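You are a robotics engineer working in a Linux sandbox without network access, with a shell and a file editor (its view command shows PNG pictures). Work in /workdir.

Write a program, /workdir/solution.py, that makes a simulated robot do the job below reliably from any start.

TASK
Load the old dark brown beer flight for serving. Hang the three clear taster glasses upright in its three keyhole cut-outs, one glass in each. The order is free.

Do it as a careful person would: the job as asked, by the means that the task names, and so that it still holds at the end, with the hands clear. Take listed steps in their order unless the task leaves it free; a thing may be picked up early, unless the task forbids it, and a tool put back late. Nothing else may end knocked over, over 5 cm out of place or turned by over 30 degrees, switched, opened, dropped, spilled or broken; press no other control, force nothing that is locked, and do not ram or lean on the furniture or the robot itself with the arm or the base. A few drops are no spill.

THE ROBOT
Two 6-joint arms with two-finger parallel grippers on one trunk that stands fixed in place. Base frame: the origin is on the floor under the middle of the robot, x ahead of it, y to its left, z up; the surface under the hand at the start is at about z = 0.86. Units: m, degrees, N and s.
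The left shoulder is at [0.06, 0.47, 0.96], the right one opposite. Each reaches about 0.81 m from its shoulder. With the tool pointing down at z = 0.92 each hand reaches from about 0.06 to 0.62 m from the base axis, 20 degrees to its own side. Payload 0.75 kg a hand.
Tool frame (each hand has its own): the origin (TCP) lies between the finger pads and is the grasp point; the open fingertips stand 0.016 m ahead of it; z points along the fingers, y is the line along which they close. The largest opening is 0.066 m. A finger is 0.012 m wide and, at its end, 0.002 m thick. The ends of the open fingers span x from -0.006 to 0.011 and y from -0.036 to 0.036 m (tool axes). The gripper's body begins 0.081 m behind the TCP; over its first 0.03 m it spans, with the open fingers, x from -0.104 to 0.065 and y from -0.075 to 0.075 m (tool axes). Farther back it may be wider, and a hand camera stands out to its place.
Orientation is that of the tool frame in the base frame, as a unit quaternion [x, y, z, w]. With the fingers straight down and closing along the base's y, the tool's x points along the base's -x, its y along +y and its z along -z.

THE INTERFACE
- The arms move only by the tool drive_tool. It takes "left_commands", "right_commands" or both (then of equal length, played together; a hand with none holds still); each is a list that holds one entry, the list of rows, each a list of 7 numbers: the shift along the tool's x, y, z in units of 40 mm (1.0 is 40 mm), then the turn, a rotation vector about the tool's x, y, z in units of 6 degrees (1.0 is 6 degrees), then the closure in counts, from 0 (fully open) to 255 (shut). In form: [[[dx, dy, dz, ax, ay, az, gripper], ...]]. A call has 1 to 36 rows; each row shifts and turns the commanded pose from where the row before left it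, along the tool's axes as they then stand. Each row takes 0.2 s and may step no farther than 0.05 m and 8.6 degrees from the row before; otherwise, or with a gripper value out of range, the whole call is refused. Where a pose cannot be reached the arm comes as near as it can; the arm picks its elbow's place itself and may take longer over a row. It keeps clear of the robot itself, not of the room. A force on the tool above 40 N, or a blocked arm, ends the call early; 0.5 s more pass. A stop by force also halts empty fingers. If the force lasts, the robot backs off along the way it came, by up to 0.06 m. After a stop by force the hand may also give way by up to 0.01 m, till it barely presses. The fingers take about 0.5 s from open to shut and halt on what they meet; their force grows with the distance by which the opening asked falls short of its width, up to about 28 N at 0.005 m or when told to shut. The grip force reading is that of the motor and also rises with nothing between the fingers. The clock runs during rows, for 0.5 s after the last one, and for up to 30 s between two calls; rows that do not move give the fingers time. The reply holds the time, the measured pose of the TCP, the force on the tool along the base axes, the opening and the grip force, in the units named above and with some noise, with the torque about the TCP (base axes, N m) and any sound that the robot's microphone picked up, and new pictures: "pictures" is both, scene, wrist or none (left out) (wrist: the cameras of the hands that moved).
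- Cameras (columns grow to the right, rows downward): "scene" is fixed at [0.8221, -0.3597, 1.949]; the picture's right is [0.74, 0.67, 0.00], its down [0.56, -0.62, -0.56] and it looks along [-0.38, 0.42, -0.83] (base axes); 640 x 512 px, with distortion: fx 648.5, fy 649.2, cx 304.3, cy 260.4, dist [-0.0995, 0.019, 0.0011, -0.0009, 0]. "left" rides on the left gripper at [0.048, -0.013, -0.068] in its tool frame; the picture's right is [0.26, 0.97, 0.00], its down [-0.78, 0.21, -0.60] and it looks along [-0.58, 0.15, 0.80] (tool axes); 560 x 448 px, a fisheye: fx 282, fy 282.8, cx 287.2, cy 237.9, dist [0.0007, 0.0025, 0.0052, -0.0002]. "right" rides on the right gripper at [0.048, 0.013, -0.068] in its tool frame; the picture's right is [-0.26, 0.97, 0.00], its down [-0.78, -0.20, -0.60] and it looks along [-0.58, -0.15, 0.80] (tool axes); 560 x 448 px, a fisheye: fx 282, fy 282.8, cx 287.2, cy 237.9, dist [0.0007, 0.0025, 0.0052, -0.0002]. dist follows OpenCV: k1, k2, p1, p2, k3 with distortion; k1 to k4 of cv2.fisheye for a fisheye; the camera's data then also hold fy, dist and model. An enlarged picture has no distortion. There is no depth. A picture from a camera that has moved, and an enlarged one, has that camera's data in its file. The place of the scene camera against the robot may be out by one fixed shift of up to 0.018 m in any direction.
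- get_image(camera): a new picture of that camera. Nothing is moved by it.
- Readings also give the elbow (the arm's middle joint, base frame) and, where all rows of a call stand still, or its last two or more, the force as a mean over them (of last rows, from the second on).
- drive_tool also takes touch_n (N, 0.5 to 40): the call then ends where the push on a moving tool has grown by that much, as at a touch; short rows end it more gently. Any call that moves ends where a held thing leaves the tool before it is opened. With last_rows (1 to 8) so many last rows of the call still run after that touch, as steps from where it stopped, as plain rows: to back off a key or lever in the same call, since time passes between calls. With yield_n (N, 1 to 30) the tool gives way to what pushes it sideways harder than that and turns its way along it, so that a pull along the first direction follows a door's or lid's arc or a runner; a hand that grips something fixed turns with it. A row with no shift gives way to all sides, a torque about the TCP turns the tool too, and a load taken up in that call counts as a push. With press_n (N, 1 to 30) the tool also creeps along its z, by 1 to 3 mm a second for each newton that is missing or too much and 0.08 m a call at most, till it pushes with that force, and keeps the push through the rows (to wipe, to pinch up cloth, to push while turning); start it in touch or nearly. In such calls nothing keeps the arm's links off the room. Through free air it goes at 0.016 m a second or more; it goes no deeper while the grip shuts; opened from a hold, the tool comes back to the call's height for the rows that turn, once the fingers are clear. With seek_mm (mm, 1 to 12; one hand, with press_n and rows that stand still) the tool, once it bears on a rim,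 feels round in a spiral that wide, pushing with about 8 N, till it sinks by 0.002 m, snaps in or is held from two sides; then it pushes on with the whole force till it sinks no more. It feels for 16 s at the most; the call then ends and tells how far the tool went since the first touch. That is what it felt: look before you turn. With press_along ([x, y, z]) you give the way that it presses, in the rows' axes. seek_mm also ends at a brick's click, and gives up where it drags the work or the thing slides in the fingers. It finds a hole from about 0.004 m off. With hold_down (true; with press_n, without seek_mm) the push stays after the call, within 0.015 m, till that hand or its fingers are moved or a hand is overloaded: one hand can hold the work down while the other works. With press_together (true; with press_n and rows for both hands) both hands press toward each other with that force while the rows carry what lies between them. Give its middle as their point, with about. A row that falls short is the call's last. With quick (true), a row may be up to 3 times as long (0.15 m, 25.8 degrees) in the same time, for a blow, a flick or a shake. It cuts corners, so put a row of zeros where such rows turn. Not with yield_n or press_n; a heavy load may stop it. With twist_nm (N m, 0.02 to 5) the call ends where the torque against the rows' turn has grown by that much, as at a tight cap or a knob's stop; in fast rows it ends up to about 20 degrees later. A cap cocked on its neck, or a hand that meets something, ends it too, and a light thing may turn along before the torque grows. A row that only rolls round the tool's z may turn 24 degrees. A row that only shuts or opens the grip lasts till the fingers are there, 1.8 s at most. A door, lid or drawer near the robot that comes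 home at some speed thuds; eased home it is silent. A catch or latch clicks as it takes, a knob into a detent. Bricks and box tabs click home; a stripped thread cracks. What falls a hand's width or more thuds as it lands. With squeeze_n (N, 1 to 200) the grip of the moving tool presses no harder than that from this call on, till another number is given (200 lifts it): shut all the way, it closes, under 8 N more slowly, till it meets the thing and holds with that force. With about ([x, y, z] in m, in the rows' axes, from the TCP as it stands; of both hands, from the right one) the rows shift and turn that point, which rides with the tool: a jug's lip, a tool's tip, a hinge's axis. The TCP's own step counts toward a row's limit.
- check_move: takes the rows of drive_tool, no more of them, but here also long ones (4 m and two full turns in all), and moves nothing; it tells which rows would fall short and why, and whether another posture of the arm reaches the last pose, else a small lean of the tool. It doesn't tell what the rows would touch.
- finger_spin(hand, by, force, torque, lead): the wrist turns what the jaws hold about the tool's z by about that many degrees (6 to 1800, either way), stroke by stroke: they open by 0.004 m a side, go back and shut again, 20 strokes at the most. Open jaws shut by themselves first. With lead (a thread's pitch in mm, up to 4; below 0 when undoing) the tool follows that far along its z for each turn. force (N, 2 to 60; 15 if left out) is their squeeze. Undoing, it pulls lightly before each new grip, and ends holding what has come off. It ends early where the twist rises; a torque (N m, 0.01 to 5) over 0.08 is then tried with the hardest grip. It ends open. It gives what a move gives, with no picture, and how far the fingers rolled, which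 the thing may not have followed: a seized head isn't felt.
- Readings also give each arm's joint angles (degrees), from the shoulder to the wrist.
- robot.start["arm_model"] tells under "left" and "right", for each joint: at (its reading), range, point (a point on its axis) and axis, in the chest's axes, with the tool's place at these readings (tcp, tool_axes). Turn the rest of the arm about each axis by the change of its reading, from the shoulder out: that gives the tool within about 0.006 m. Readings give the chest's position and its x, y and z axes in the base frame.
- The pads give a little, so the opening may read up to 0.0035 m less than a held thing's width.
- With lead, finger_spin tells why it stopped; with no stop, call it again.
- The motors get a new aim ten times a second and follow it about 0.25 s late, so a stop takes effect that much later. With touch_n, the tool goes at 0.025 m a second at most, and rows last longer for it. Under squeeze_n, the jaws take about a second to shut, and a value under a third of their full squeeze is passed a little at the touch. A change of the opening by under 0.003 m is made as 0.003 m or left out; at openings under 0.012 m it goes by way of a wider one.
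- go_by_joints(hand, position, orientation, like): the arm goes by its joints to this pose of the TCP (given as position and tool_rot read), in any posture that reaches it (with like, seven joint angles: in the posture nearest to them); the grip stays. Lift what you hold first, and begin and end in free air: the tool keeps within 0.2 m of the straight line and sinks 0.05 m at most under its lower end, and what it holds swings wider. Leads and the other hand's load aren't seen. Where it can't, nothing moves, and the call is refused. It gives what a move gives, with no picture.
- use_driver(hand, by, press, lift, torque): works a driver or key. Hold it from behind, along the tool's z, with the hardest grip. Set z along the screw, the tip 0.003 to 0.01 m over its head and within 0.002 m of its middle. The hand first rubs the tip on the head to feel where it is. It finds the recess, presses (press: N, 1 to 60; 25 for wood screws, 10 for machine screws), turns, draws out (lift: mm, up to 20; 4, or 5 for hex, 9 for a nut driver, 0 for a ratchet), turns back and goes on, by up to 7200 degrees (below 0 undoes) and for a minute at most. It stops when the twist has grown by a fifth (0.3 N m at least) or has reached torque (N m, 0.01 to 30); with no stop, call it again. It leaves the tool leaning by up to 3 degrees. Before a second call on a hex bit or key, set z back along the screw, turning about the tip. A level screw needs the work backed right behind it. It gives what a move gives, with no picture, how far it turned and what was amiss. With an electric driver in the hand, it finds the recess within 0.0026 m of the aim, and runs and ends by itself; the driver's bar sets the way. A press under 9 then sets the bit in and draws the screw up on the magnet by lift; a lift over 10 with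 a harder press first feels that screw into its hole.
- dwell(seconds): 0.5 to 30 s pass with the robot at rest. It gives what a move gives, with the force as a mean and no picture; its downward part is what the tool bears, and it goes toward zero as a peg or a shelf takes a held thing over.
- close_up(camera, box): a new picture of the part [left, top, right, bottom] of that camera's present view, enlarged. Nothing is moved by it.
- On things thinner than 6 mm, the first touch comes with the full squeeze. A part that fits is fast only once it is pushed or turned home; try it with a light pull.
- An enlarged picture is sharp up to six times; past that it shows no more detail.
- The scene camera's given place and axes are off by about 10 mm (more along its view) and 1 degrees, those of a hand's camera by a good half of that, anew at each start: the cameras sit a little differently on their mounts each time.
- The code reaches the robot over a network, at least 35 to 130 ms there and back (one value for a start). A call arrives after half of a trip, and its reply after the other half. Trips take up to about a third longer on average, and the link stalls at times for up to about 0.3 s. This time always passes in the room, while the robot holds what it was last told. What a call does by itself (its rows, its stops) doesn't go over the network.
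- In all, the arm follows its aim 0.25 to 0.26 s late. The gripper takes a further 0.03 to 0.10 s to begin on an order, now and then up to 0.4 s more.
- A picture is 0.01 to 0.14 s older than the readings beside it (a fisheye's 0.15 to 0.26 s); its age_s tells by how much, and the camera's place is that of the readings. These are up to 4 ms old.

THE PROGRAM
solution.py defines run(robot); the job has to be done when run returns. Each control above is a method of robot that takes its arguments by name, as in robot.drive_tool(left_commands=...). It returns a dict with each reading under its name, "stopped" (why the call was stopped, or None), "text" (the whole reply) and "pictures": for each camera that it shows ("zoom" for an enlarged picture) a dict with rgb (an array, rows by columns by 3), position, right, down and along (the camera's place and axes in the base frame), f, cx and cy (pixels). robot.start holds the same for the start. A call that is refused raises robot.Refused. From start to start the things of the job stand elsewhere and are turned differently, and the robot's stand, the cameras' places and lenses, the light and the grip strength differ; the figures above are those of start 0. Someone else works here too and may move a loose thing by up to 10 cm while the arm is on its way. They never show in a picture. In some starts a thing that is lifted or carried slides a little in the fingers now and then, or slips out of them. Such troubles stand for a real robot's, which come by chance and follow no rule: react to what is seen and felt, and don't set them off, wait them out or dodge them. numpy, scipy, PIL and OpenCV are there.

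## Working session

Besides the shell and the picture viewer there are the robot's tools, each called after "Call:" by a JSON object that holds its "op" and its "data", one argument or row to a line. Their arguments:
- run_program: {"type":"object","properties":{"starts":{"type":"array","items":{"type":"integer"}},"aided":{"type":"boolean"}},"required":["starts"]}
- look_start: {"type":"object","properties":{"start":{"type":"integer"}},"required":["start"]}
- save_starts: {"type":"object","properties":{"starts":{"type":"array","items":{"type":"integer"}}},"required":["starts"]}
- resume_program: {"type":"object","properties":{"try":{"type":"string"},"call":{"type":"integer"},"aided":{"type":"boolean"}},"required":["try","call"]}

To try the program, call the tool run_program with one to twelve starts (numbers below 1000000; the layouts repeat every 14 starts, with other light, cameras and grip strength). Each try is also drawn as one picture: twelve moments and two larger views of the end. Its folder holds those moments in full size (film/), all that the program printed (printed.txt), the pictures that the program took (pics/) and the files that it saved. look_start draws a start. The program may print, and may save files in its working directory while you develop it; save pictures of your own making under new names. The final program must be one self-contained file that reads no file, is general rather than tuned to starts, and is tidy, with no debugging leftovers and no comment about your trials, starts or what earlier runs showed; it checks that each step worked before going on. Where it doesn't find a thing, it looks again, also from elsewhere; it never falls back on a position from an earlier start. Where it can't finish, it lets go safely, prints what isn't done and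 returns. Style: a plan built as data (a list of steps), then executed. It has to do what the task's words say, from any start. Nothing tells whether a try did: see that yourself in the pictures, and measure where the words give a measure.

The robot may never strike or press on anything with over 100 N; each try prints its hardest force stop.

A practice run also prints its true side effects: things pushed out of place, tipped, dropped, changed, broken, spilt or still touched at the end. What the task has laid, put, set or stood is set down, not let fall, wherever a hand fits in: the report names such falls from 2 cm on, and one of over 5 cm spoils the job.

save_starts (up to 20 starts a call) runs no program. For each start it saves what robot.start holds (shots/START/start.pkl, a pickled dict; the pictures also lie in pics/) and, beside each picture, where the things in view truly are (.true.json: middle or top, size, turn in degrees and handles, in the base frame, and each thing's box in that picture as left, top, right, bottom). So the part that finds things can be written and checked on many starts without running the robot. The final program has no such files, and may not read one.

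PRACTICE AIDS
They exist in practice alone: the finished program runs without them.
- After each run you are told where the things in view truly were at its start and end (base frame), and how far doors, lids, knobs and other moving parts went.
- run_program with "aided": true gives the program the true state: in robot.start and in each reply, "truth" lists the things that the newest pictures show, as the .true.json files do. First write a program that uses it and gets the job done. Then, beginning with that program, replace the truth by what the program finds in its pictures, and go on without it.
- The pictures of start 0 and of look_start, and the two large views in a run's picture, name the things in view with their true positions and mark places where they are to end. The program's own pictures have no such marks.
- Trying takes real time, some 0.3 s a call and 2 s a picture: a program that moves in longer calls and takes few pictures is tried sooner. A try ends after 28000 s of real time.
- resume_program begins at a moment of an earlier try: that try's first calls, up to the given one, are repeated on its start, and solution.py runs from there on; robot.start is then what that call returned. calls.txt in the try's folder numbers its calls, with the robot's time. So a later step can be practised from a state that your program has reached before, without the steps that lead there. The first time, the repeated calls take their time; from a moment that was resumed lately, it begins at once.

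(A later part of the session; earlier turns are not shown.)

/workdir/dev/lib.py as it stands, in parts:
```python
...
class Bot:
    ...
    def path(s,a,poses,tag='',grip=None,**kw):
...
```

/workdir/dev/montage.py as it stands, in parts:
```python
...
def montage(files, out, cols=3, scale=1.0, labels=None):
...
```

Call:
{"op": "run_program", "data": {
  "starts": [0],
  "aided": true
}}

```text
start 0: the program ran to its end; ended at 504 s after 300 calls; force stops 0; side effects: none; picture: runs/009_start0/film.png
truly, at the start (base frame, m): taster glass middle [0.443, 0.336, 0.913], turned 38.0 degrees; old beer flight first keyhole top [0.602, 0.19, 0.906], turned -90.0 degrees; taster glass middle [0.394, 0.067, 0.913], turned 132.0 degrees; old beer flight second keyhole top [0.602, 0.1, 0.906], turned -90.0 degrees; taster glass middle [0.457, -0.13, 0.913], turned -159.0 degrees; old beer flight third keyhole top [0.601, 0.01, 0.906], turned -90.0 degrees; grimy carriage bolt middle [0.577, 0.234, 0.917], turned -90.0 degrees; small-headed carriage bolt middle [0.575, -0.033, 0.917], turned -90.0 degrees; old beer flight middle [0.633, 0.1, 0.959], turned -90.0 degrees; grimy carriage bolt middle [0.693, 0.233, 0.917], turned -90.0 degrees; top tool drawer middle [0.452, 0.069, 0.713], slid to 0.0 (shut 0.0, open 0.36)
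truly, at the end (base frame, m): taster glass middle [0.443, 0.336, 0.913], turned 38.0 degrees; taster glass middle [0.381, 0.337, 0.914], turned 150.0 degrees; old beer flight second keyhole top [0.602, 0.1, 0.906], turned -90.0 degrees; taster glass middle [0.457, -0.13, 0.913], turned -159.0 degrees; old beer flight third keyhole top [0.601, 0.01, 0.906], turned -90.0 degrees; work light button middle [0.51, 0.418, 1.153], slid to -0.0 (shut 0.0, open 0.002); grimy carriage bolt middle [0.577, 0.234, 0.917], turned -90.0 degrees; oak flight board middle [0.63, -0.4, 0.975], turned -90.0 degrees; assembly cradle middle [0.63, -0.4, 0.912], turned -90.0 degrees; new carriage bolt middle [0.59, -0.575, 0.868], turned -90.0 degrees; new carriage bolt middle [0.59, -0.609, 0.868], turned -90.0 degrees; new carriage bolt middle [0.59, -0.643, 0.868], turned -90.0 degrees; top supply drawer middle [0.452, -0.549, 0.713], slid to 0.0 (shut 0.0, open 0.36); grimy carriage bolt middle [0.693, 0.233, 0.917], turned -90.0 degrees; old beer flight middle [0.633, 0.1, 0.959], turned -90.0 degrees; new carriage bolt middle [0.59, -0.677, 0.868], turned -90.0 degrees
truly, parts that move: top tool drawer slides from 0 (shut) to 360 (open) mm: 0 at the start, 0 to 0 on the way, 0 at the end; top supply drawer slides from 0 (shut) to 360 (open) mm: 0 at the start, 0 to 0 on the way, 0 at the end; second toolbox latch turns from 0 (shut) to 80 (open) degrees: -0 at the start, -0 to -0 on the way, -0 at the end; work light button slides from 0 (shut) to 2 (open) mm: -0 at the start, -0 to -0 on the way, -0 at the end
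rue=[0.443, 0.336, 0.913] 0
  #292 t=482.0 survey/find_glasses Glass s=0.25 d=[-26.2  -6.7 -33.1] tilt=[1.1 0.2] E=[ 376.8 -177.6  -33.6] true=[0.443, 0.336, 0.913] 0
  #292 t=482.0 survey/find_glasses Glass s=0.23 d=[ 2.1 -0.8 -2.2] tilt=[-0.1  0.2] E=[274.  -71.6  -2.7] true=[0.443, 0.336, 0.913] 0
  #292 t=482.0 survey/find_glasses Glass s=0.16 d=[-3.1  4.2 -0.1] tilt=[ 0.1 -0.3] E=[324.  -77.1  -0.6] true=[0.443, 0.336, 0.913] 0
  #292 t=482.0 survey/find_glasses Glass s=0.18 d=[-6.4 -4.9  4. ] tilt=[ 0.2 -0. ] E=[ 75.8 164.1   3.5] true=[0.443, 0.336, 0.913] 0
  #295 t=491.9 survey/find_glasses Glass s=0.33 d=[-1.6 -3.9  2.7] tilt=[-0.2 -0.2] E=[ 386.2 -299.1    2.2] true=[0.457, -0.13, 0.913] 0
  #295 t=491.9 survey/find_glasses Glass s=0.35 d=[-2.6  0.4  1.3] tilt=[-0.3  0.2] E=[109.2 -35.4   0.8] true=[0.443, 0.336, 0.913] 0
  #295 t=491.9 survey/find_glasses Glass s=0.28 d=[-9.  11.   4.3] tilt=[-0.  -0.2] E=[363.   79.8   3.8] true=[0.443, 0.336, 0.913] 0
  #295 t=491.9 survey/find_glasses Glass s=0.26 d=[-4.6  2.8  0.6] tilt=[-0.1 -0.1] E=[347.3 -83.3   0.1] true=[0.443, 0.336, 0.913] 0
  #295 t=491.9 survey/find_glasses Glass s=0.23 d=[-1.   2.8  0.9] tilt=[-0.1  0.2] E=[ 345.8 -218.     0.4] true=[0.443, 0.336, 0.913] 0
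  #295 t=491.9 survey/find_glasses Glass s=0.20 d=[ 1.5  4.3 -4.4] tilt=[0.2 0.3] E=[204.7  39.6  -4.9] true=[0.457, -0.13, 0.913] 0
  #295 t=491.9 survey/find_glasses Glass s=0.17 d=[ -7.  -20.6  -2.7] tilt=[0.2 0.1] E=[321.2 129.5  -3.2] true=[0.457, -0.13, 0.913] 0
  #298 t=498.5 survey/find_glasses Glass s=0.18 d=[ 5.4  2.5 -5.6] tilt=[-0.1 -0.2] E=[ 293.3 -287.7   -6.1] true=[0.457, -0.13, 0.913] 0
  #298 t=498.5 survey/find_glasses Glass s=0.20 d=[ 1.6 -0.  -2.8] tilt=[0.1 0. ] E=[ 294.7 -420.    -3.3] true=[0.457, -0.13, 0.913] 0
  #298 t=498.5 survey/find_glasses Glass s=0.19 d=[-0.5  1.1 -2.8] tilt=[-0.1 -0.2] E=[ 287.4 -129.    -3.3] true=[0.457, -0.13, 0.913] 0
  #298 t=498.5 survey/find_glasses Glass s=0.49 d=[-19.3 -32.2 -17.8] tilt=[-0.9  0.5] E=[ 27.9  18.3 -18.3] true=[0.457, -0.13, 0.913] 0
PLAN 1.8s [602. 102. 969.] shift [-25.5 -10.7  -5.5] mounts [array([-7. ,  4.3,  6.4]), array([-0.3, -1.4, -0.1])]
     fetch left [382. 346. 860.] 0 30
     hang left 1 -19 30
STEP fetch left #298
  #300 t=503.6 fetch/see_glass Glass s=0.69 d=[67.6  0.4 -9. ] tilt=[ 0.1 -1.3] E=[ 6.9  9.4 -9.5] true=[0.443, 0.336, 0.913] 0
Looking again, because the glass is not where it was.
Not done: 3 of the three keyholes got no glass.
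```

```bash
cd /workdir; ls runs/009_start0; head -c 14000 runs/009_start0/printed.txt
```

```text
calls.txt
film
film.png
fits.pkl
pics
printed.txt
solution.py
  #3 t=3.2 calibrate/find_flight Flight s=0.77 d=[ 2.8 -6.7  5.5] tilt=[-0.1 -0.1]
  #5 t=8.1 run/calibrate Fingers s=0.92 d=[-7.8 -3.   6.2] tilt=[ 1.7 -0.4]
  #6 t=8.1 run/calibrate Flight s=0.72 d=[-24.6  -3.8  -9.3] tilt=[ 0.2 -1.7] E=[ 0.2  9.5 -3.8] true=[0.633, 0.1] -90.0
  #9 t=17.0 run/calibrate Fingers s=0.88 d=[-0.5  1.3 -0.1] tilt=[1.7 0.1]
  #10 t=17.0 run/calibrate Flight s=0.41 d=[-26.4 -17.6   7.6] tilt=[-1.7  0.6]
  #12 t=22.0 survey/find_flight Flight s=0.77 d=[1.9 5.1 2.9] tilt=[-0.1 -0.2]
  #13 t=22.0 survey/find_glasses Glass s=0.72 d=[0.1 2.  1.8] tilt=[ 0.2 -0.6] E=[2.3 5.5 1.3] true=[0.443, 0.336, 0.913] 0
  #14 t=22.0 survey/find_glasses Glass s=0.64 d=[-0.5  2.7  0.6] tilt=[ 0.1 -0.6] E=[0.6 5.2 0.1] true=[0.394, 0.067, 0.913] 0
  #15 t=22.0 survey/find_glasses Glass s=0.59 d=[ 0.4 -2.4  3.8] tilt=[ 0.5 -0.1] E=[-1.1  2.6  3.3] true=[0.457, -0.13, 0.913] 0
PLAN 0.7s [602. 101. 969.] shift [-25.5 -10.7  -5.5] mounts [array([-7. ,  4.3,  6.4]), array([-0.3, -1.4, -0.1])]
     fetch left [394.  73. 860.] -35 30
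     hang left 2 -25 30
     fetch left [445. 343. 860.] -3 30
     hang left 1 -61 30
     fetch left [ 454. -127.  860.] -42 30
     hang left 0 -60 30
STEP fetch left #15
  #17 t=28.8 fetch/see_glass Glass s=0.74 d=[ 5.3  1.4 -6.7] tilt=[-0.2 -0.7] E=[ 5.4  6.7 -7.2] true=[0.394, 0.067, 0.913] 0
     move left calls=1 miss=[-0.7 -1.6  1.3] w=0.066 J=[-36.8, 29.5, 51.1] F=[-0.1, -1.4, 6.7]
  #19 t=31.6 fetch/see_glass Glass s=0.70 d=[6.  1.3 0.5] tilt=[-0.4 -0.9] E=[11.2  7.8 -6.7] true=[0.394, 0.067, 0.913] 0
     move left calls=1 miss=[0.2 0.2 1.1] w=0.066 J=[-111.3, 23.9, 126.8] F=[1.5, -2.2, 5.0]
  #21 t=35.8 fetch/see_glass Glass s=0.59 d=[ 8.  -5.5 11.1] tilt=[-3.9  1. ] E=[16.   4.   4.3] true=[0.394, 0.067, 0.913] 0
     move left calls=1 miss=[ 0.6 -1.  -0.4] w=0.066 J=[-118.8, 24.0, 134.0] F=[-6.6, 8.8, 3.4]
  #23 t=37.9 fetch/see_glass Glass s=0.59 d=[-1.8 -0.5  1.1] tilt=[-0.  -0.3] E=[17.7  2.3  5.5] true=[0.394, 0.067, 0.913] 0
     move left calls=4 miss=[-0.6  0.6 -0.7] w=0.066 J=[-116.4, 21.0, 129.8] F=[8.4, -11.8, -3.3]
  #28 t=43.4 fetch/see_glass Glass s=0.48 d=[-0.  -0.9 -1.2] tilt=[ 0.  -0.2] E=[17.8  1.4  4.3] true=[0.394, 0.067, 0.913] 0
     move left calls=1 miss=[-1.3 -1.9  2. ] w=0.066 J=[-112.5, 19.3, 124.7] F=[-9.0, 10.2, 2.0]
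  #30 t=46.1 fetch/see_glass Glass s=0.48 d=[-1.3  1.  -2.9] tilt=[-3.1  0.7] E=[13.6  3.4  1.4] true=[0.394, 0.067, 0.913] 0
     move left calls=3 miss=[0.7 0.1 0.5] w=0.066 J=[-111.7, 19.0, 124.0] F=[5.7, -10.0, -3.8]
  #34 t=49.9 fetch/see_glass Glass s=0.46 d=[-1.2 -0.6  1.2] tilt=[-0.8 -0.1] E=[14.5  2.   2.7] true=[0.394, 0.067, 0.913] 0
     move left calls=3 miss=[ 0.4  0.3 -0.2] w=0.066 J=[-110.1, 18.6, 122.2] F=[-2.1, 0.5, -7.6]
  #38 t=53.9 fetch/see_glass Glass s=0.47 d=[ 0.7 -0.7 -0. ] tilt=[-1.4  0.1] E=[14.6  1.6  2.6] true=[0.394, 0.067, 0.913] 0
  #40 t=56.2 fetch/see_load Glass s=0.46 d=[-0.8 -1.2  0.9] tilt=[-0.8  0.9] E=[13.3  2.1  2.5] true=[0.395, 0.066, 0.914] 1
  #42 t=58.5 fetch/see_load Glass s=0.42 d=[  0.    5.2 -22.5] tilt=[ 0.9 -2.7] E=[16.   2.7 -1.1] true=[0.394, 0.068, 0.914] 2
  #44 t=62.4 fetch/see_load Glass s=0.36 d=[-3.6  2.6  0.2] tilt=[ 0.1 -3.6] E=[ 7.4  7.6 -4.7] true=[0.337, 0.11, 1.033] 3
STEP hang left #44
  #46 t=65.2 look/see_load Glass s=0.41 d=[ 1.4  1.2 -0.7] tilt=[ 1.4 -0.4] E=[ 8.5  7.5 -6.3] true=[0.455, 0.008, 1.057] 5
  #46 t=65.2 hang/see_flight Flight s=0.22 d=[10.3  9.2 -6.5] tilt=[0.4 0. ] E=[10.2 10.3 -6.5] true=[0.633, 0.1] -90.0
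Looking again, because the flight is not where it was.
STEP stand left #47
  #49 t=70.0 stand/see_load Glass s=0.36 d=[1.5 1.4 0.1] tilt=[-0.4  0.3] E=[ 9.6  8.6 -6.4] true=[0.392, 0.095, 1.062] 5
  #51 t=73.1 stand/see_load Glass s=0.35 d=[1.  1.5 0.1] tilt=[-0.7  0.2] E=[12.4  9.1 -2.8] true=[0.39, 0.094, 0.98] 4
  #53 t=75.8 stand/see_load Glass s=0.40 d=[ 1.3 -3.2  0.3] tilt=[-0.2  0.3] E=[14.8  3.4 -0.4] true=[0.389, 0.096, 0.933] 3
     move left calls=1 miss=[-0.2  0.3  2.8] w=0.0626 J=[-116.8, 19.8, 131.9] F=[1.4, -0.9, 5.8]
     move left calls=1 miss=[ 1.4 -0.  -2.6] w=0.066 J=[-112.8, 22.1, 130.1] F=[10.4, -11.0, -5.4]
  #59 t=91.5 survey/find_flight Flight s=0.77 d=[1.8 5.4 2.2] tilt=[-0.  -0.3]
  #60 t=91.5 survey/find_glasses Glass s=0.72 d=[0.9 1.2 3.1] tilt=[ 0.1 -0.6] E=[2.9 4.6 2.6] true=[0.443, 0.336, 0.913] 0
  #61 t=91.5 survey/find_glasses Glass s=0.60 d=[ 0.8 -2.7  5.1] tilt=[ 0.5 -0.1] E=[-0.7  2.1  4.6] true=[0.457, -0.13, 0.913] 0
  #62 t=91.5 survey/find_glasses Glass s=0.28 d=[10.2 -2.  -5.1] tilt=[0.1 0.4] E=[ -72.7  127.4 -138.6] true=[0.323, 0.421, 1.046] 3
  #63 t=91.5 survey/find_glasses Glass s=0.17 d=[ 0.7 -6.8  5.1] tilt=[0.1 0.1] E=[138.8 148.3   4.6] true=[0.457, -0.13, 0.913] 0
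  #64 t=91.5 survey/find_glasses Glass s=0.16 d=[-16.8   2.7   0.2] tilt=[0.9 0. ] E=[236.  -43.2  -0.3] true=[0.443, 0.336, 0.913] 0
  #65 t=91.5 survey/find_glasses Glass s=0.14 d=[ 3.3 -2.6  0.6] tilt=[-0.  -0.1] E=[110.2 -88.7   0.1] true=[0.443, 0.336, 0.913] 0
  #66 t=91.5 survey/find_glasses Glass s=0.17 d=[ 3.6 -1.8 -1.1] tilt=[0.2 0.2] E=[285.7 -92.6  -1.6] true=[0.443, 0.336, 0.913] 0
  #67 t=91.5 survey/find_glasses Glass s=0.16 d=[-0.4 28.8  8.3] tilt=[ 0.3 -0.9] E=[ 281.9 -183.1    7.8] true=[0.443, 0.336, 0.913] 0
  #70 t=100.1 survey/find_glasses Glass s=0.27 d=[ 5.1 -9.4 -7.1] tilt=[-0.  -0.1] E=[317.1 -55.5  -7.6] true=[0.443, 0.336, 0.913] 0
  #70 t=100.1 survey/find_glasses Glass s=0.25 d=[-1.6 -7.8 -2.2] tilt=[0.  0.4] E=[ 295.5 -173.4   -2.7] true=[0.443, 0.336, 0.913] 0
  #70 t=100.1 survey/find_glasses Glass s=0.28 d=[-7.2  0.3  3. ] tilt=[0.2 0.2] E=[304.9  49.5   2.5] true=[0.443, 0.336, 0.913] 0
  #70 t=100.1 survey/find_glasses Glass s=0.29 d=[ 7.7 13.1 -7.9] tilt=[0.  0.1] E=[114.7  47.2  -8.4] true=[0.443, 0.336, 0.913] 0
  #70 t=100.1 survey/find_glasses Glass s=0.18 d=[19.8 -2.9 14.9] tilt=[-0.4  0.6] E=[ 256.4 -163.4   14.4] true=[0.443, 0.336, 0.913] 0
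  #70 t=100.1 survey/find_glasses Glass s=0.23 d=[ -3.    2.7 -13.3] tilt=[0.1 0. ] E=[ 24.1 -98.3 -13.8] true=[0.443, 0.336, 0.913] 0
  #73 t=110.2 survey/find_glasses Glass s=0.26 d=[ 16.2 -35.7 -10.6] tilt=[-0.1  0.2] E=[ 218.2 -216.5  -11.1] true=[0.443, 0.336, 0.913] 0
  #73 t=110.2 survey/find_glasses Glass s=0.23 d=[  1.8  20.3 -40.4] tilt=[ 0.9 -1.3] E=[ 390.6 -285.9  -40.9] true=[0.457, -0.13, 0.913] 0
  #73 t=110.2 survey/find_glasses Glass s=0.33 d=[20.5 -7.2 -8.2] tilt=[-0.2  0.5] E=[ 192.3 -122.8   -8.7] true=[0.443, 0.336, 0.913] 0
  #73 t=110.2 survey/find_glasses Glass s=0.30 d=[17.  -6.3  9.5] tilt=[-0.5 -0. ] E=[-175.5  218.7    9. ] true=[0.457, -0.13, 0.913] 0
  #73 t=110.2 survey/find_glasses Glass s=0.29 d=[-2.7 -2.4 -0.4] tilt=[-0.4  0.3] E=[ 98.9 -43.1  -0.9] true=[0.443, 0.336, 0.913] 0
  #73 t=110.2 survey/find_glasses Glass s=0.26 d=[-0.4 -1.3 -6.4] tilt=[-0.1 -0.2] E=[ 297.5 -211.5   -6.9] true=[0.457, -0.13, 0.913] 0
  #73 t=110.2 survey/find_glasses Glass s=0.25 d=[-0.8  4.9 -0.5] tilt=[ 0.1 -0.2] E=[366.3  73.7  -1. ] true=[0.443, 0.336, 0.913] 0
  #73 t=110.2 survey/find_glasses Glass s=0.25 d=[ 2.6 -0.4 -3.7] tilt=[ 0.1 -0. ] E=[359.7 -76.5  -4.2] true=[0.443, 0.336, 0.913] 0
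  #76 t=116.9 survey/find_glasses Glass s=0.24 d=[ 6.6 -1.5 -5.9] tilt=[-0.3  0.1] E=[ 294.4 -256.4   -6.4] true=[0.457, -0.13, 0.913] 0
  #76 t=116.9 survey/find_glasses Glass s=0.22 d=[-0.  -0.6  0.9] tilt=[0.1 0.2] E=[ 288.1 -410.4    0.4] true=[0.457, -0.13, 0.913] 0
  #76 t=116.9 survey/find_glasses Glass s=0.21 d=[ 4.7 -6.  -3.6] tilt=[0.  0.2] E=[ 182.7 -345.8   -4.1] true=[0.457, -0.13, 0.913] 0
  #76 t=116.9 survey/find_glasses Glass s=0.20 d=[ 2.1 -1.  -0.7] tilt=[0.1 0.1] E=[ 115.1 -295.9   -1.2] true=[0.457, -0.13, 0.913] 0
  #76 t=116.9 survey/find_glasses Glass s=0.47 d=[-31.5 -13.2 -31.4] tilt=[0.3 0.9] E=[ 36.9  22.7 -31.9] true=[0.457, -0.13, 0.913] 0
PLAN 2.1s [602. 101. 969.] shift [-25.5 -10.7  -5.5] mounts [array([-7. ,  4.3,  6.4]), array([-0.3, -1.4, -0.1])]
     fetch left [445. 343. 860.] -3 30
     hang left 1 -19 30
STEP fetch left #76
  #78 t=121.8 fetch/see_glass Glass s=0.42 d=[-0.6 -4.7 -5.8] tilt=[-0.   1.5] E=[ 1.2  3.9 -6.3] true=[0.443, 0.336, 0.913] 0
     move left calls=1 miss=[-0.1  0.3 -0.2] w=0.066 J=[-39.3, 34.4, 57.1] F=[0.9, 0.3, 6.1]
  #80 t=124.5 fetch/see_glass Glass s=0.45 d=[5.3 6.5 0.3] tilt=[-0.6 -0.7] E=[ 6.   8.4 -6. ] true=[0.443, 0.336, 0.913] 0
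     move left calls=1 miss=[ 0.1 -1.4 -0. ] w=0.066 J=[-102.3, 30.9, 124.1] F=[2.1, 1.1, 7.6]
  #82 t=128.2 fetch/see_glass Glass s=0.46 d=[  7.8 -19.3  15.1] tilt=[-6.3  5.4] E=[ 7.5 -5.3  8.6] true=[0.444, 0.336, 0.913] 1
     move left calls=1 miss=[ 0.4 -0.2 -0.1] w=0.066 J=[-108.2, 32.6, 131.5] F=[-6.8, 9.4, 1.2]
  #84 t=130.1 fetch/see_glass Glass s=0.50 d=[26.8 14.   7.1] tilt=[-12.4  -0.1] E=[26.8  4.7 14. ] true=[0.446, 0.335, 0.914] 3
Looking again, because the glass is not where it was.
  #87 t=138.3 survey/find_flight Flight s=0.76 d=[1.7 5.3 2.4] tilt=[-0.1 -0.2]
  #88 t=138.3 survey/find_glasses Glass s=0.65 d=[ 1.3  2.6 -1. ] tilt=[-1.2 -0.8] E=[-0.8  9.9 -2.5] true=[0.381, 0.337, 0.914] 4
  #89 t=138.3 survey/find_glasses Glass s=0.60 d=[ 0.1 -1.9  2.8] tilt=[ 0.5 -0.3] E=[-1.5  2.9  2.3] true=[0.457, -0.13, 0.913] 0
  #90 t=138.3 survey/find_glasses Glass s=0.18 d=[ 4.9 -2.   0.4] tilt=[-0. -0.] E=[137.9 153.   -0.1] true=[0.457, -0.13, 0.913] 0
  #91 t=138.3 survey/find_glasses Glass s=0.12 d=[ 3.4 -0.9  1.1] tilt=[-0.2  0.1] E=[110.3 -86.8   0.6] true=[0.443, 0.336, 0.913] 0
  #92 t=138.3 survey/find_glasses Glass s=0.19 d=[-16.5   2.7   0.5] tilt=[ 1.  -0.2] E=[236.4 -43.4  -0. ] true=[0.443, 0.336, 0.913] 0
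  #93 t=138.3 survey/find_glasses Glass s=0.19 d=[ 6.3 -0.3 -6.1] tilt=[-0.3 -0.1] E=[214.  139.6  -6.6] true=[0.457, -0.13, 0.913] 0
  #94 t=138.3 survey/find_glasses Glass s=0.10 d=[-2.9 -2.7  4.6] tilt=[ 0.3 -0.1] E=[  70.3 -122.8    4.1] true=[0.457, -0.13, 0.913] 0
  #97 t=146.7 survey/find_glasses Glass s=0.24 d=[ -5.3 -12.8  -2.8] tilt=[0.2 0.3] E=[ 291.8 -173.5   -3.3] true=[0.443, 0.336, 0.913] 0
  #97 t=146.7 survey/find_glasses Glass s=0.23 d=[ 3.4  1.  -2.1] tilt=[-0.   0.1] E=[265.4 -64.9  -2.6] true=[0.443, 0.336, 0.913] 0
  #97 t=146.7 survey/find_glasses Glass s=0.20 d=[ -6.2   0.9 -11.7] tilt=[ 0.3 -0.3] E=[ 166.1 -150.3  -12.2] true=[0.443, 0.336, 0.913] 0
  #97 t=146.7 survey/find_glasses Glass s=0.10 d=[ -9.6   1.3 -16.6] tilt=[0.5 0. ] E=[323.8 196.3 -17.1] true=[0.457, -0.13, 0.913] 0
  #97 t=146.7 survey/find_glasses Glass s=0.20 d=[-27.4 -11.3 -40.5] tilt=[ 1.8 -0.2] E=[ 376.3 -182.4  -41. ] true=[0.443, 0.336, 0.913] 0
  #100 t=156.8 survey/find_glasses Glass s=0.35 d=[ 1.4  2.2 -0.9] tilt=[-0.1  0.3] E=[113.3 -33.5  -1.4] true=[0.443, 0.336, 0.913] 0
  #100 t=156.8 survey/find_glasses Glass s=0.31 d=[-0.1 -7.7  2.6] tilt=[-0.1 -0. ] E=[356.8  86.2   2.1] true=[0.443, 0.336, 0.913] 0
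  #100 t=156.8 survey/find_glasses Glass s=0.31 d=[ 2.5 -5.   4.4] tilt=[-0.3 -0.2] E=[ 380.2 -295.2    3.9] true=[0.457, -0.13, 0.913] 0
  #100 t=156.8 survey/find_glasses Glass s=0.24 d=[-2.9  1.7 -1.3] tilt=[0.1 0.2] E=[200.2  41.9  -1.8] true=[0.457, -0.13, 0.913] 0
  #100 t=156.8 survey/find_glasses Glass s=0.25 d=[-1.8  2.7 -3.6] tilt=[0.2 0. ] E=[355.3 -78.3  -4.1] true=[0.443, 0.336, 0.913] 0
  #100 t=156.8 survey/find_glasses Glass s=0.18 d=[ -0.1 -17.7   0.4] tilt=[ 0.  -0.1] E=[ 341.9 -198.8   -0.1] true=[0.443, 0.336, 0.913] 0
  #100 t=156.8 survey/find_glasses Glass s=0.23 d=[ 1.3  0.2 -0.3] tilt=[0.1 0.1] E=[359.4 -39.6  -0.8] true=[0.457, -0.13, 0.913] 0
  #103 t=163.3 survey/find_glasses Glass s=0.24 d=[ 4.8  0.7 -4.4] tilt=[-0.   0.2] E=[ 282.8 -249.1   -4.9] true=[0.457, -0.13, 0.913] 0
  #103 t=163.3 survey/find_glasses Glass s=0.21 d=[ 1.7  1.7 -5. ] tilt=[-0.2 -0.3] E=[ 284.5 -128.5   -5.5] true=[0.457, -0.13, 0.913] 0
  #103 t=163.3 survey/find_glasses Glass s=0.18 d=[ 3.7  4.7 -2.7] tilt=[0.2 0.2] E=[ 286.8 -405.1   -3.2] true=[0.457, -0.13, 0.913] 0
  #103 t=163.3 survey/find_glasses Glass s=0.19 d=[6.9 4.5 4.2] tilt=[-0.1 -0.3] E=[ 408.8 -201.8    3.7] true=[0.443, 0.336, 0.913] 0
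  #103 t=163.3 survey/find_glasses Glass s=0.53 d=[-28.2 -31.5 -17.2] tilt=[-0.1  0.6] E=[ 24.7  14.  -17.7] true=[0.457, -0.13, 0.913] 0
PLAN 1.9s [602. 101. 969.] shift [-25.5 -10.7  -5.5] mounts [array([-7. ,  4.3,  6.4]), array([-0.3, -1.4, -0.1])]
     fetch left [382. 347. 860.] 0 30
     hang left 1 -19 30
STEP fetch left #103
  #105 t=168.3 fetch/see_glass Glass s=0.68 d=[65.7 -0.6 -7. ] tilt=[-0.1 -1.2] E=[ 4.3  9.3 -7.5] true=[0.443, 0.336, 0.913] 0
Looking again, because the glass is not where it was.
  #108 t=173.9 survey/find_flight Flight s=0.77 d=[1.8 5.4 2.2] tilt=[-0.1 -0.2]
  #109 t=173.9 survey/find_glasses Glass s=0.66 d=[ 2.   1.6 -0.2] tilt=[-1.4 -0.5] E=[-0.2  9.1 -1.7] true=[0.381, 0.337, 0.914] 4
  #110 t=173.9 survey/find_glasses Glass s=0.60 d=[ 0.6 -2.3  4. ] tilt=[ 0.4 -0.2] E=[-1.   2.6  3.5] true=[0.457, -0.13, 0.913] 0
  #111 t=173.9 survey/find_glasses Glass s=0.17 d=[-0.2 -4.1 -0.5] tilt=[0.2 0.1] E=[138. 151.  -1.] true=[0.457, -0.13, 0.913] 0
  #112 t=173.9 survey/find_glasses Glass s=0.12 d=[1.8 0.2 0.1] tilt=[ 0.  -0.1] E=[108.8 -85.9  -0.4] true=[0.443, 0.336, 0.913] 0
  #113 t=173.9 survey/find_glasses Glass s=0.08 d=[ 1.9 -2.8  6.9] tilt=[0.1 0.2] E=[  74.9 -122.6    6.4] true=[0.457, -0.13, 0.913] 0
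  #114 t=173.9 survey/find_glasses Glass s=0.18 d=[-16.8   2.4   0.4] tilt=[ 0.9 -0.2] E=[236.  -43.8  -0.1] true=[0.443, 0.336, 0.913] 0
  #115 t=173.9 survey/find_glasses Glass s=0.15 d=[ -4.3 -15.2  -9.9] tilt=[0.3 0.6] E=[264.  210.3 -10.4] true=[0.457, -0.13, 0.913] 0
  #118 t=182.2 survey/find_glasses Glass s=0.30 d=[-5.9 -3.1 -0.9] tilt=[0.3 0.3] E=[ 291.4 -168.8   -1.4] true=[0.443, 0.336, 0.913] 0
  #118 t=182.2 survey/find_glasses Glass s=0.19 d=[ -5.3  -1.9 -22.2] tilt=[ 0.5 -0.5] E=[ 187.1 -158.3  -22.7] true=[0.443, 0.336, 0.913] 0
  #118 t=182.2 survey/find_glasses Glass s=0.23 d=[ 3.2 -1.
```

View /workdir/runs/009_start0/film.png

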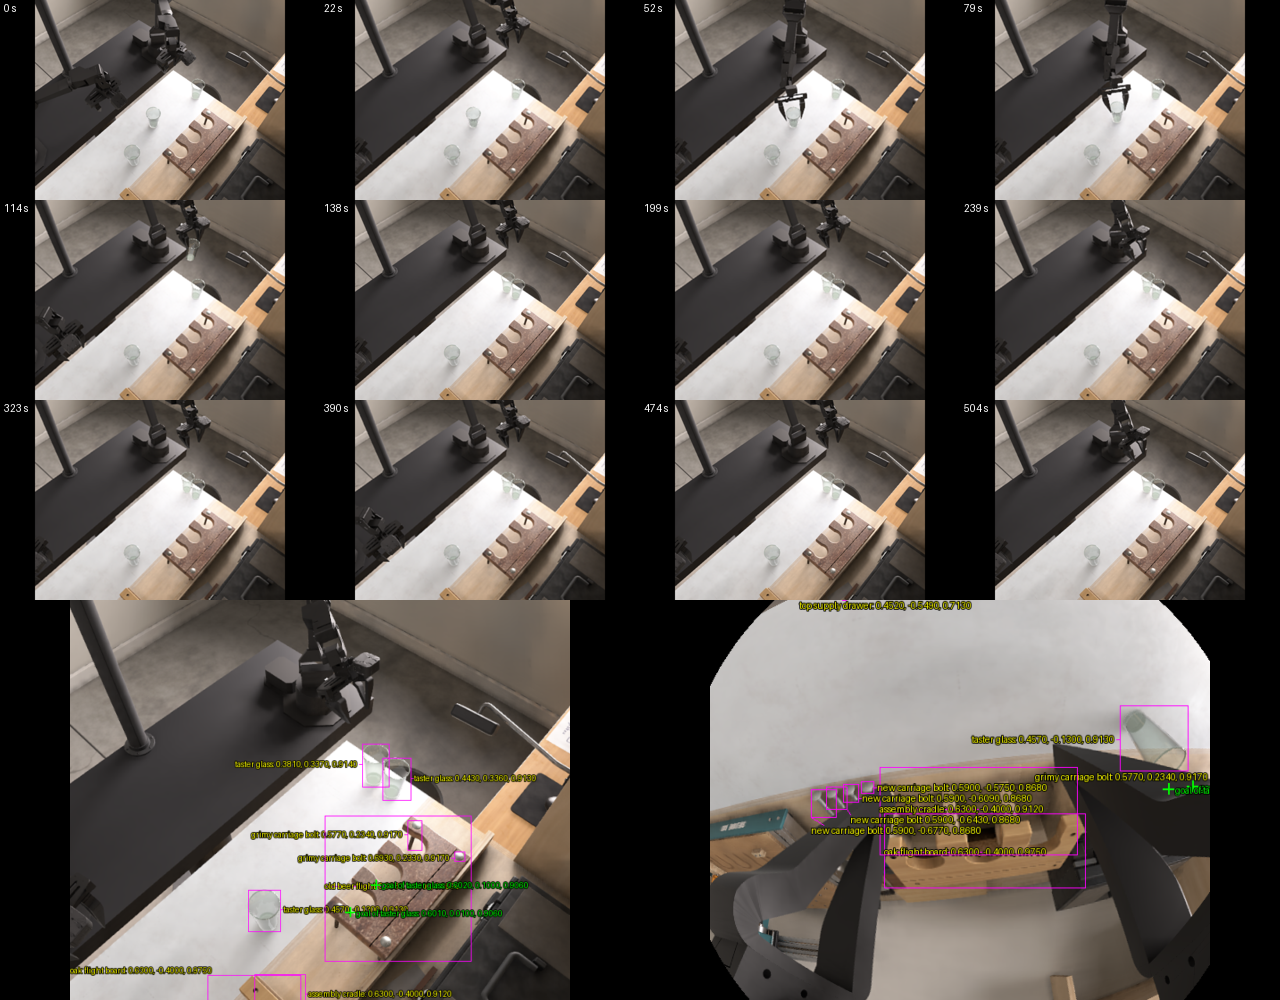

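```bash
cd /workdir; sed -n 44,60p runs/009_start0/calls.txt | cut -c1-400; ls runs/009_start0/pics | head -60; ls runs/009_start0/film; cat dev/old_aided.py | sed -n 1,200p | grep -n "open\|jaws\|release" 
```

```text
44 62.4 s get_image
45 65.2 s drive_tool
46 65.3 s get_image
47 67.7 s drive_tool
48 70.0 s drive_tool
49 70.1 s get_image
50 73.1 s drive_tool
51 73.2 s get_image
52 75.8 s drive_tool
53 75.9 s get_image
54 78.5 s drive_tool
55 80.3 s drive_tool
56 83.6 s drive_tool
57 87.1 s drive_tool
58 91.5 s drive_tool
59 91.5 s get_image
60 93.0 s close_up
000_left.json
000_left.png
000_right.json
000_right.png
000_scene.json
000_scene.png
003_scene.json
003_scene.png
005_left.json
005_left.png
006_left.json
006_left.png
011_right.json
011_right.png
012_right.json
012_right.png
015_scene.json
015_scene.png
016_zoom.json
016_zoom.png
017_zoom.json
017_zoom.png
018_zoom.json
018_zoom.png
021_left.json
021_left.png
023_left.json
023_left.png
026_left.json
026_left.png
028_left.json
028_left.png
034_left.json
034_left.png
036_left.json
036_left.png
041_left.json
041_left.png
046_left.json
046_left.png
048_left.json
048_left.png
051_left.json
051_left.png
053_left.json
053_left.png
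056_left.json
056_left.png
059_left.json
059_left.png
062_left.json
062_left.png
064_left.json
064_left.png
073_scene.json
073_scene.png
074_zoom.json
074_zoom.png
075_zoom.json
075_zoom.png
00_0s.png
01_22s.png
02_52s.png
03_79s.png
04_114s.png
05_138s.png
06_199s.png
07_239s.png
08_323s.png
09_390s.png
10_474s.png
11_504s.png
28:    finally: pickle.dump((L.log,L.trace),open('log.pkl','wb'))
89:        A.set_grip(0); shot('open')
```

```bash
cd /workdir; sed -n 60,110p dev/old_aided.py; cat dev/montage.py; sed -n 1,40p dev/t1.py; rm -f /tmp/m.png; python -c "
import sys; sys.path.insert(0,'dev')
from montage import montage
d='runs/009_start0/'
montage([d+'pics/%03d_left.png'%i for i in (46,48,51,53,56,64)]+[d+'pics/073_scene.png',d+'film/03_79s.png',d+'film/04_114s.png'],'/tmp/m.png',3,1.0)
"
```

```text
            gate=max(0.075,(g[0]-front+0.13)/np.cos(A.bearing(g)+swing))
            A.travel(at(g,gate,1.055,rad(60))); shot('look')
            for tag,back,z in (('look',0,0),('d1',gate,1.015),('d2',gate,0.99),('d3',gate,0.965),('pre',0.06,0.935),('near',0.03,0.935)):
                if z:
                    if tag=='d1': A.travel(at(g,back,z))
                    elif tag=='pre' and gate>0.08: A.glide(at(g,gate,0.94),at(g,back,z),step=0.012,tol=0.002)
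                    else: A.glide(at(g,back,z),step=0.012,tol=0.001 if tag=='near' else 0.002 if tag=='pre' else 0.01)
                    shot(tag)
                g1=np.array(L.near(g)['centre'])
                if np.linalg.norm(g1-g)>0.005:
                    print('MOVED',g,g1); g=g1; p,R=A.pose(); A.glide((np.r_[p[:2],1.05],R),tol=0.01); L.pic('scene','moved'); g=np.array(L.near(g)['centre']); print(g); break
            else: break
        A.glide(at(g,0.0,0.935),at(g,0,0.944),step=0.006); shot('in')
        A.set_grip(255,squeeze_n=15); shot('shut')
        if gate>0.08: A.glide(at(g,0,0.96),at(g,gate,0.96),at(g,gate,1.065),step=0.015,tol=0.01)
        else: A.glide(at(g,0,1.065),step=0.015,tol=0.01)
        shot('lift')
        A.travel(at(H,0.09,1.065,swing=SW),step=0.02); shot('face')
        A.glide(at(H,0.05,1.065,swing=SW),tol=0.003); shot('face2')
        def off(): return np.array(L.near(A.pose()[0]-[0,0,0.03])['centre'])-A.pose()[0]
        for t in L.truth:
            if 'keyhole' in t['name'] and ['first','second','third'][h] in t['name']:
                if np.linalg.norm(np.array(t['top'])-H)>0.003: print('FLIGHT MOVED',t)
                H=np.array(t['top'])
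        def over(z): 
            return A.stance(np.array([H[0],H[1],z+0.0525])-off(),pitch,SW)
        A.glide(over(0.977)); shot('over')
        A.glide(over(0.94)); shot('mid')
        A.glide(over(0.909),step=0.005,tries=2); shot('seat')
        A.set_grip(0); shot('open')
        p,R=A.pose(); d=heading(A.bearing(p)+SW)
        A.glide((p-0.02*d,R),(p-0.04*d+0.005*UP,R),(p-0.08*d+0.03*UP,R),step=0.006,tol=0.01); shot('back')
        A.travel(A.stance(p-0.16*d+0.09*UP,rad(50),SW)); shot('check')
        if n+1==len(plan) or plan[n+1][0]!=side: park(A)
        L.pic('scene','after')
    print([(t['centre'],t['tilt']) for t in L.glasses()])
import sys
from PIL import Image, ImageDraw
def montage(files, out, cols=3, scale=1.0, labels=None):
    ims=[Image.open(f).convert('RGB') if isinstance(f,str) else Image.fromarray(f) for f in files]
    w=max(i.width for i in ims); h=max(i.height for i in ims)
    rows=(len(ims)+cols-1)//cols
    W=Image.new('RGB',(w*cols,h*rows))
    for j,im in enumerate(ims):
        if labels is not None:
            ImageDraw.Draw(im).text((4,4),str(labels[j]),fill=(255,255,0))
        W.paste(im,((j%cols)*w,(j//cols)*h))
    if scale!=1: W=W.resize((int(W.width*scale),int(W.height*scale)),Image.LANCZOS)
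    W.save(out)
if __name__=='__main__':
    fs=sys.argv[4:]
    montage(fs,sys.argv[1],int(sys.argv[2]),float(sys.argv[3]),[f.split('/')[-1] for f in fs])
import sys,time,pickle; sys.path.insert(0,'dev')
from vis import *
from montage import montage
np.set_printoptions(precision=1,suppress=True,linewidth=200)
def spread(view,p,xy=0.01,tilt=3,shift=0.005,yaw=0):
    S=[np.r_[np.cross(e,p-view.eye),e]*np.radians(tilt) for e in np.eye(3)]+[np.r_[e*shift,0,0,0] for e in np.eye(3)]
    S+= [np.r_[e*xy,0,0,0] for e in np.eye(3)[:2]]+[np.r_[0,0,0,0,0,np.radians(yaw)]]
    return np.linalg.qr(np.array(S))[1]
def draw(view,shape,pose,im=None,gap=2):
    if im is None:
        g=cv2.GaussianBlur(view.layers['green',0],(0,0),0.8)
        im=np.repeat(np.clip(128+(g-np.median(g))*2000,0,255).astype(np.uint8)[...,None],3,-1)
    eye=((view.eye-pose[0])@pose[1])[None,None].astype(np.float32)
    b,d=shape.probes(eye,0.0)
    v=votes(view,shape,pose[0][None],pose[1][None],gap)[0]
    for uv,s in zip(view.pixels(((b+d)[0]/2)@pose[1].T+pose[0]),v):
        if np.abs(uv).max()<3000: cv2.circle(im,tuple(np.round(uv*16).astype(int)),20,(0,255,0) if s>0.4 else (255,0,0),-1,cv2.LINE_AA,4)
    return im
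if __name__=='__main__':
    G=Glass(); ims=[]; lab=[]
    run=sys.argv[1]; side=None
    log,tr=pickle.load(open(f'runs/{run}/log.pkl','rb'))
    for tag,r in log:
        if tag not in ('look','d1','d2','d3','pre','near','in'): continue
        side,p=list(r['pictures'].items())[0]; v=View(p)
        tcp=np.array(r[side+'_position'])
        t=min([t for t in r['truth'] if 'glass' in t['name']],key=lambda t:np.linalg.norm(np.array(t['centre'])-tcp))
        foot=np.array([*t['centre'][:2],0.86]); out=[]
        for seed in range(3):
            t0=time.time(); pose,s=fit(v,G,(foot,np.eye(3)),spread(v,foot),seed=seed); t0=time.time()-t0
            out.append(f"{(pose[0]+0.084*pose[1][:,2]-foot-0.084*UP)*1000} {np.degrees(pose[1][:2,2])} {s:.2f}")
        print(f'{tag:5s}',side,' | '.join(out),f'{t0:.2f}s',r[side+'_joint angles'][4:])
        if tag in('look','pre','near','in'): ims.append(draw(v,G,pose)); lab.append(tag)
    montage(ims,'/tmp/m.png',4,0.85,lab)
```

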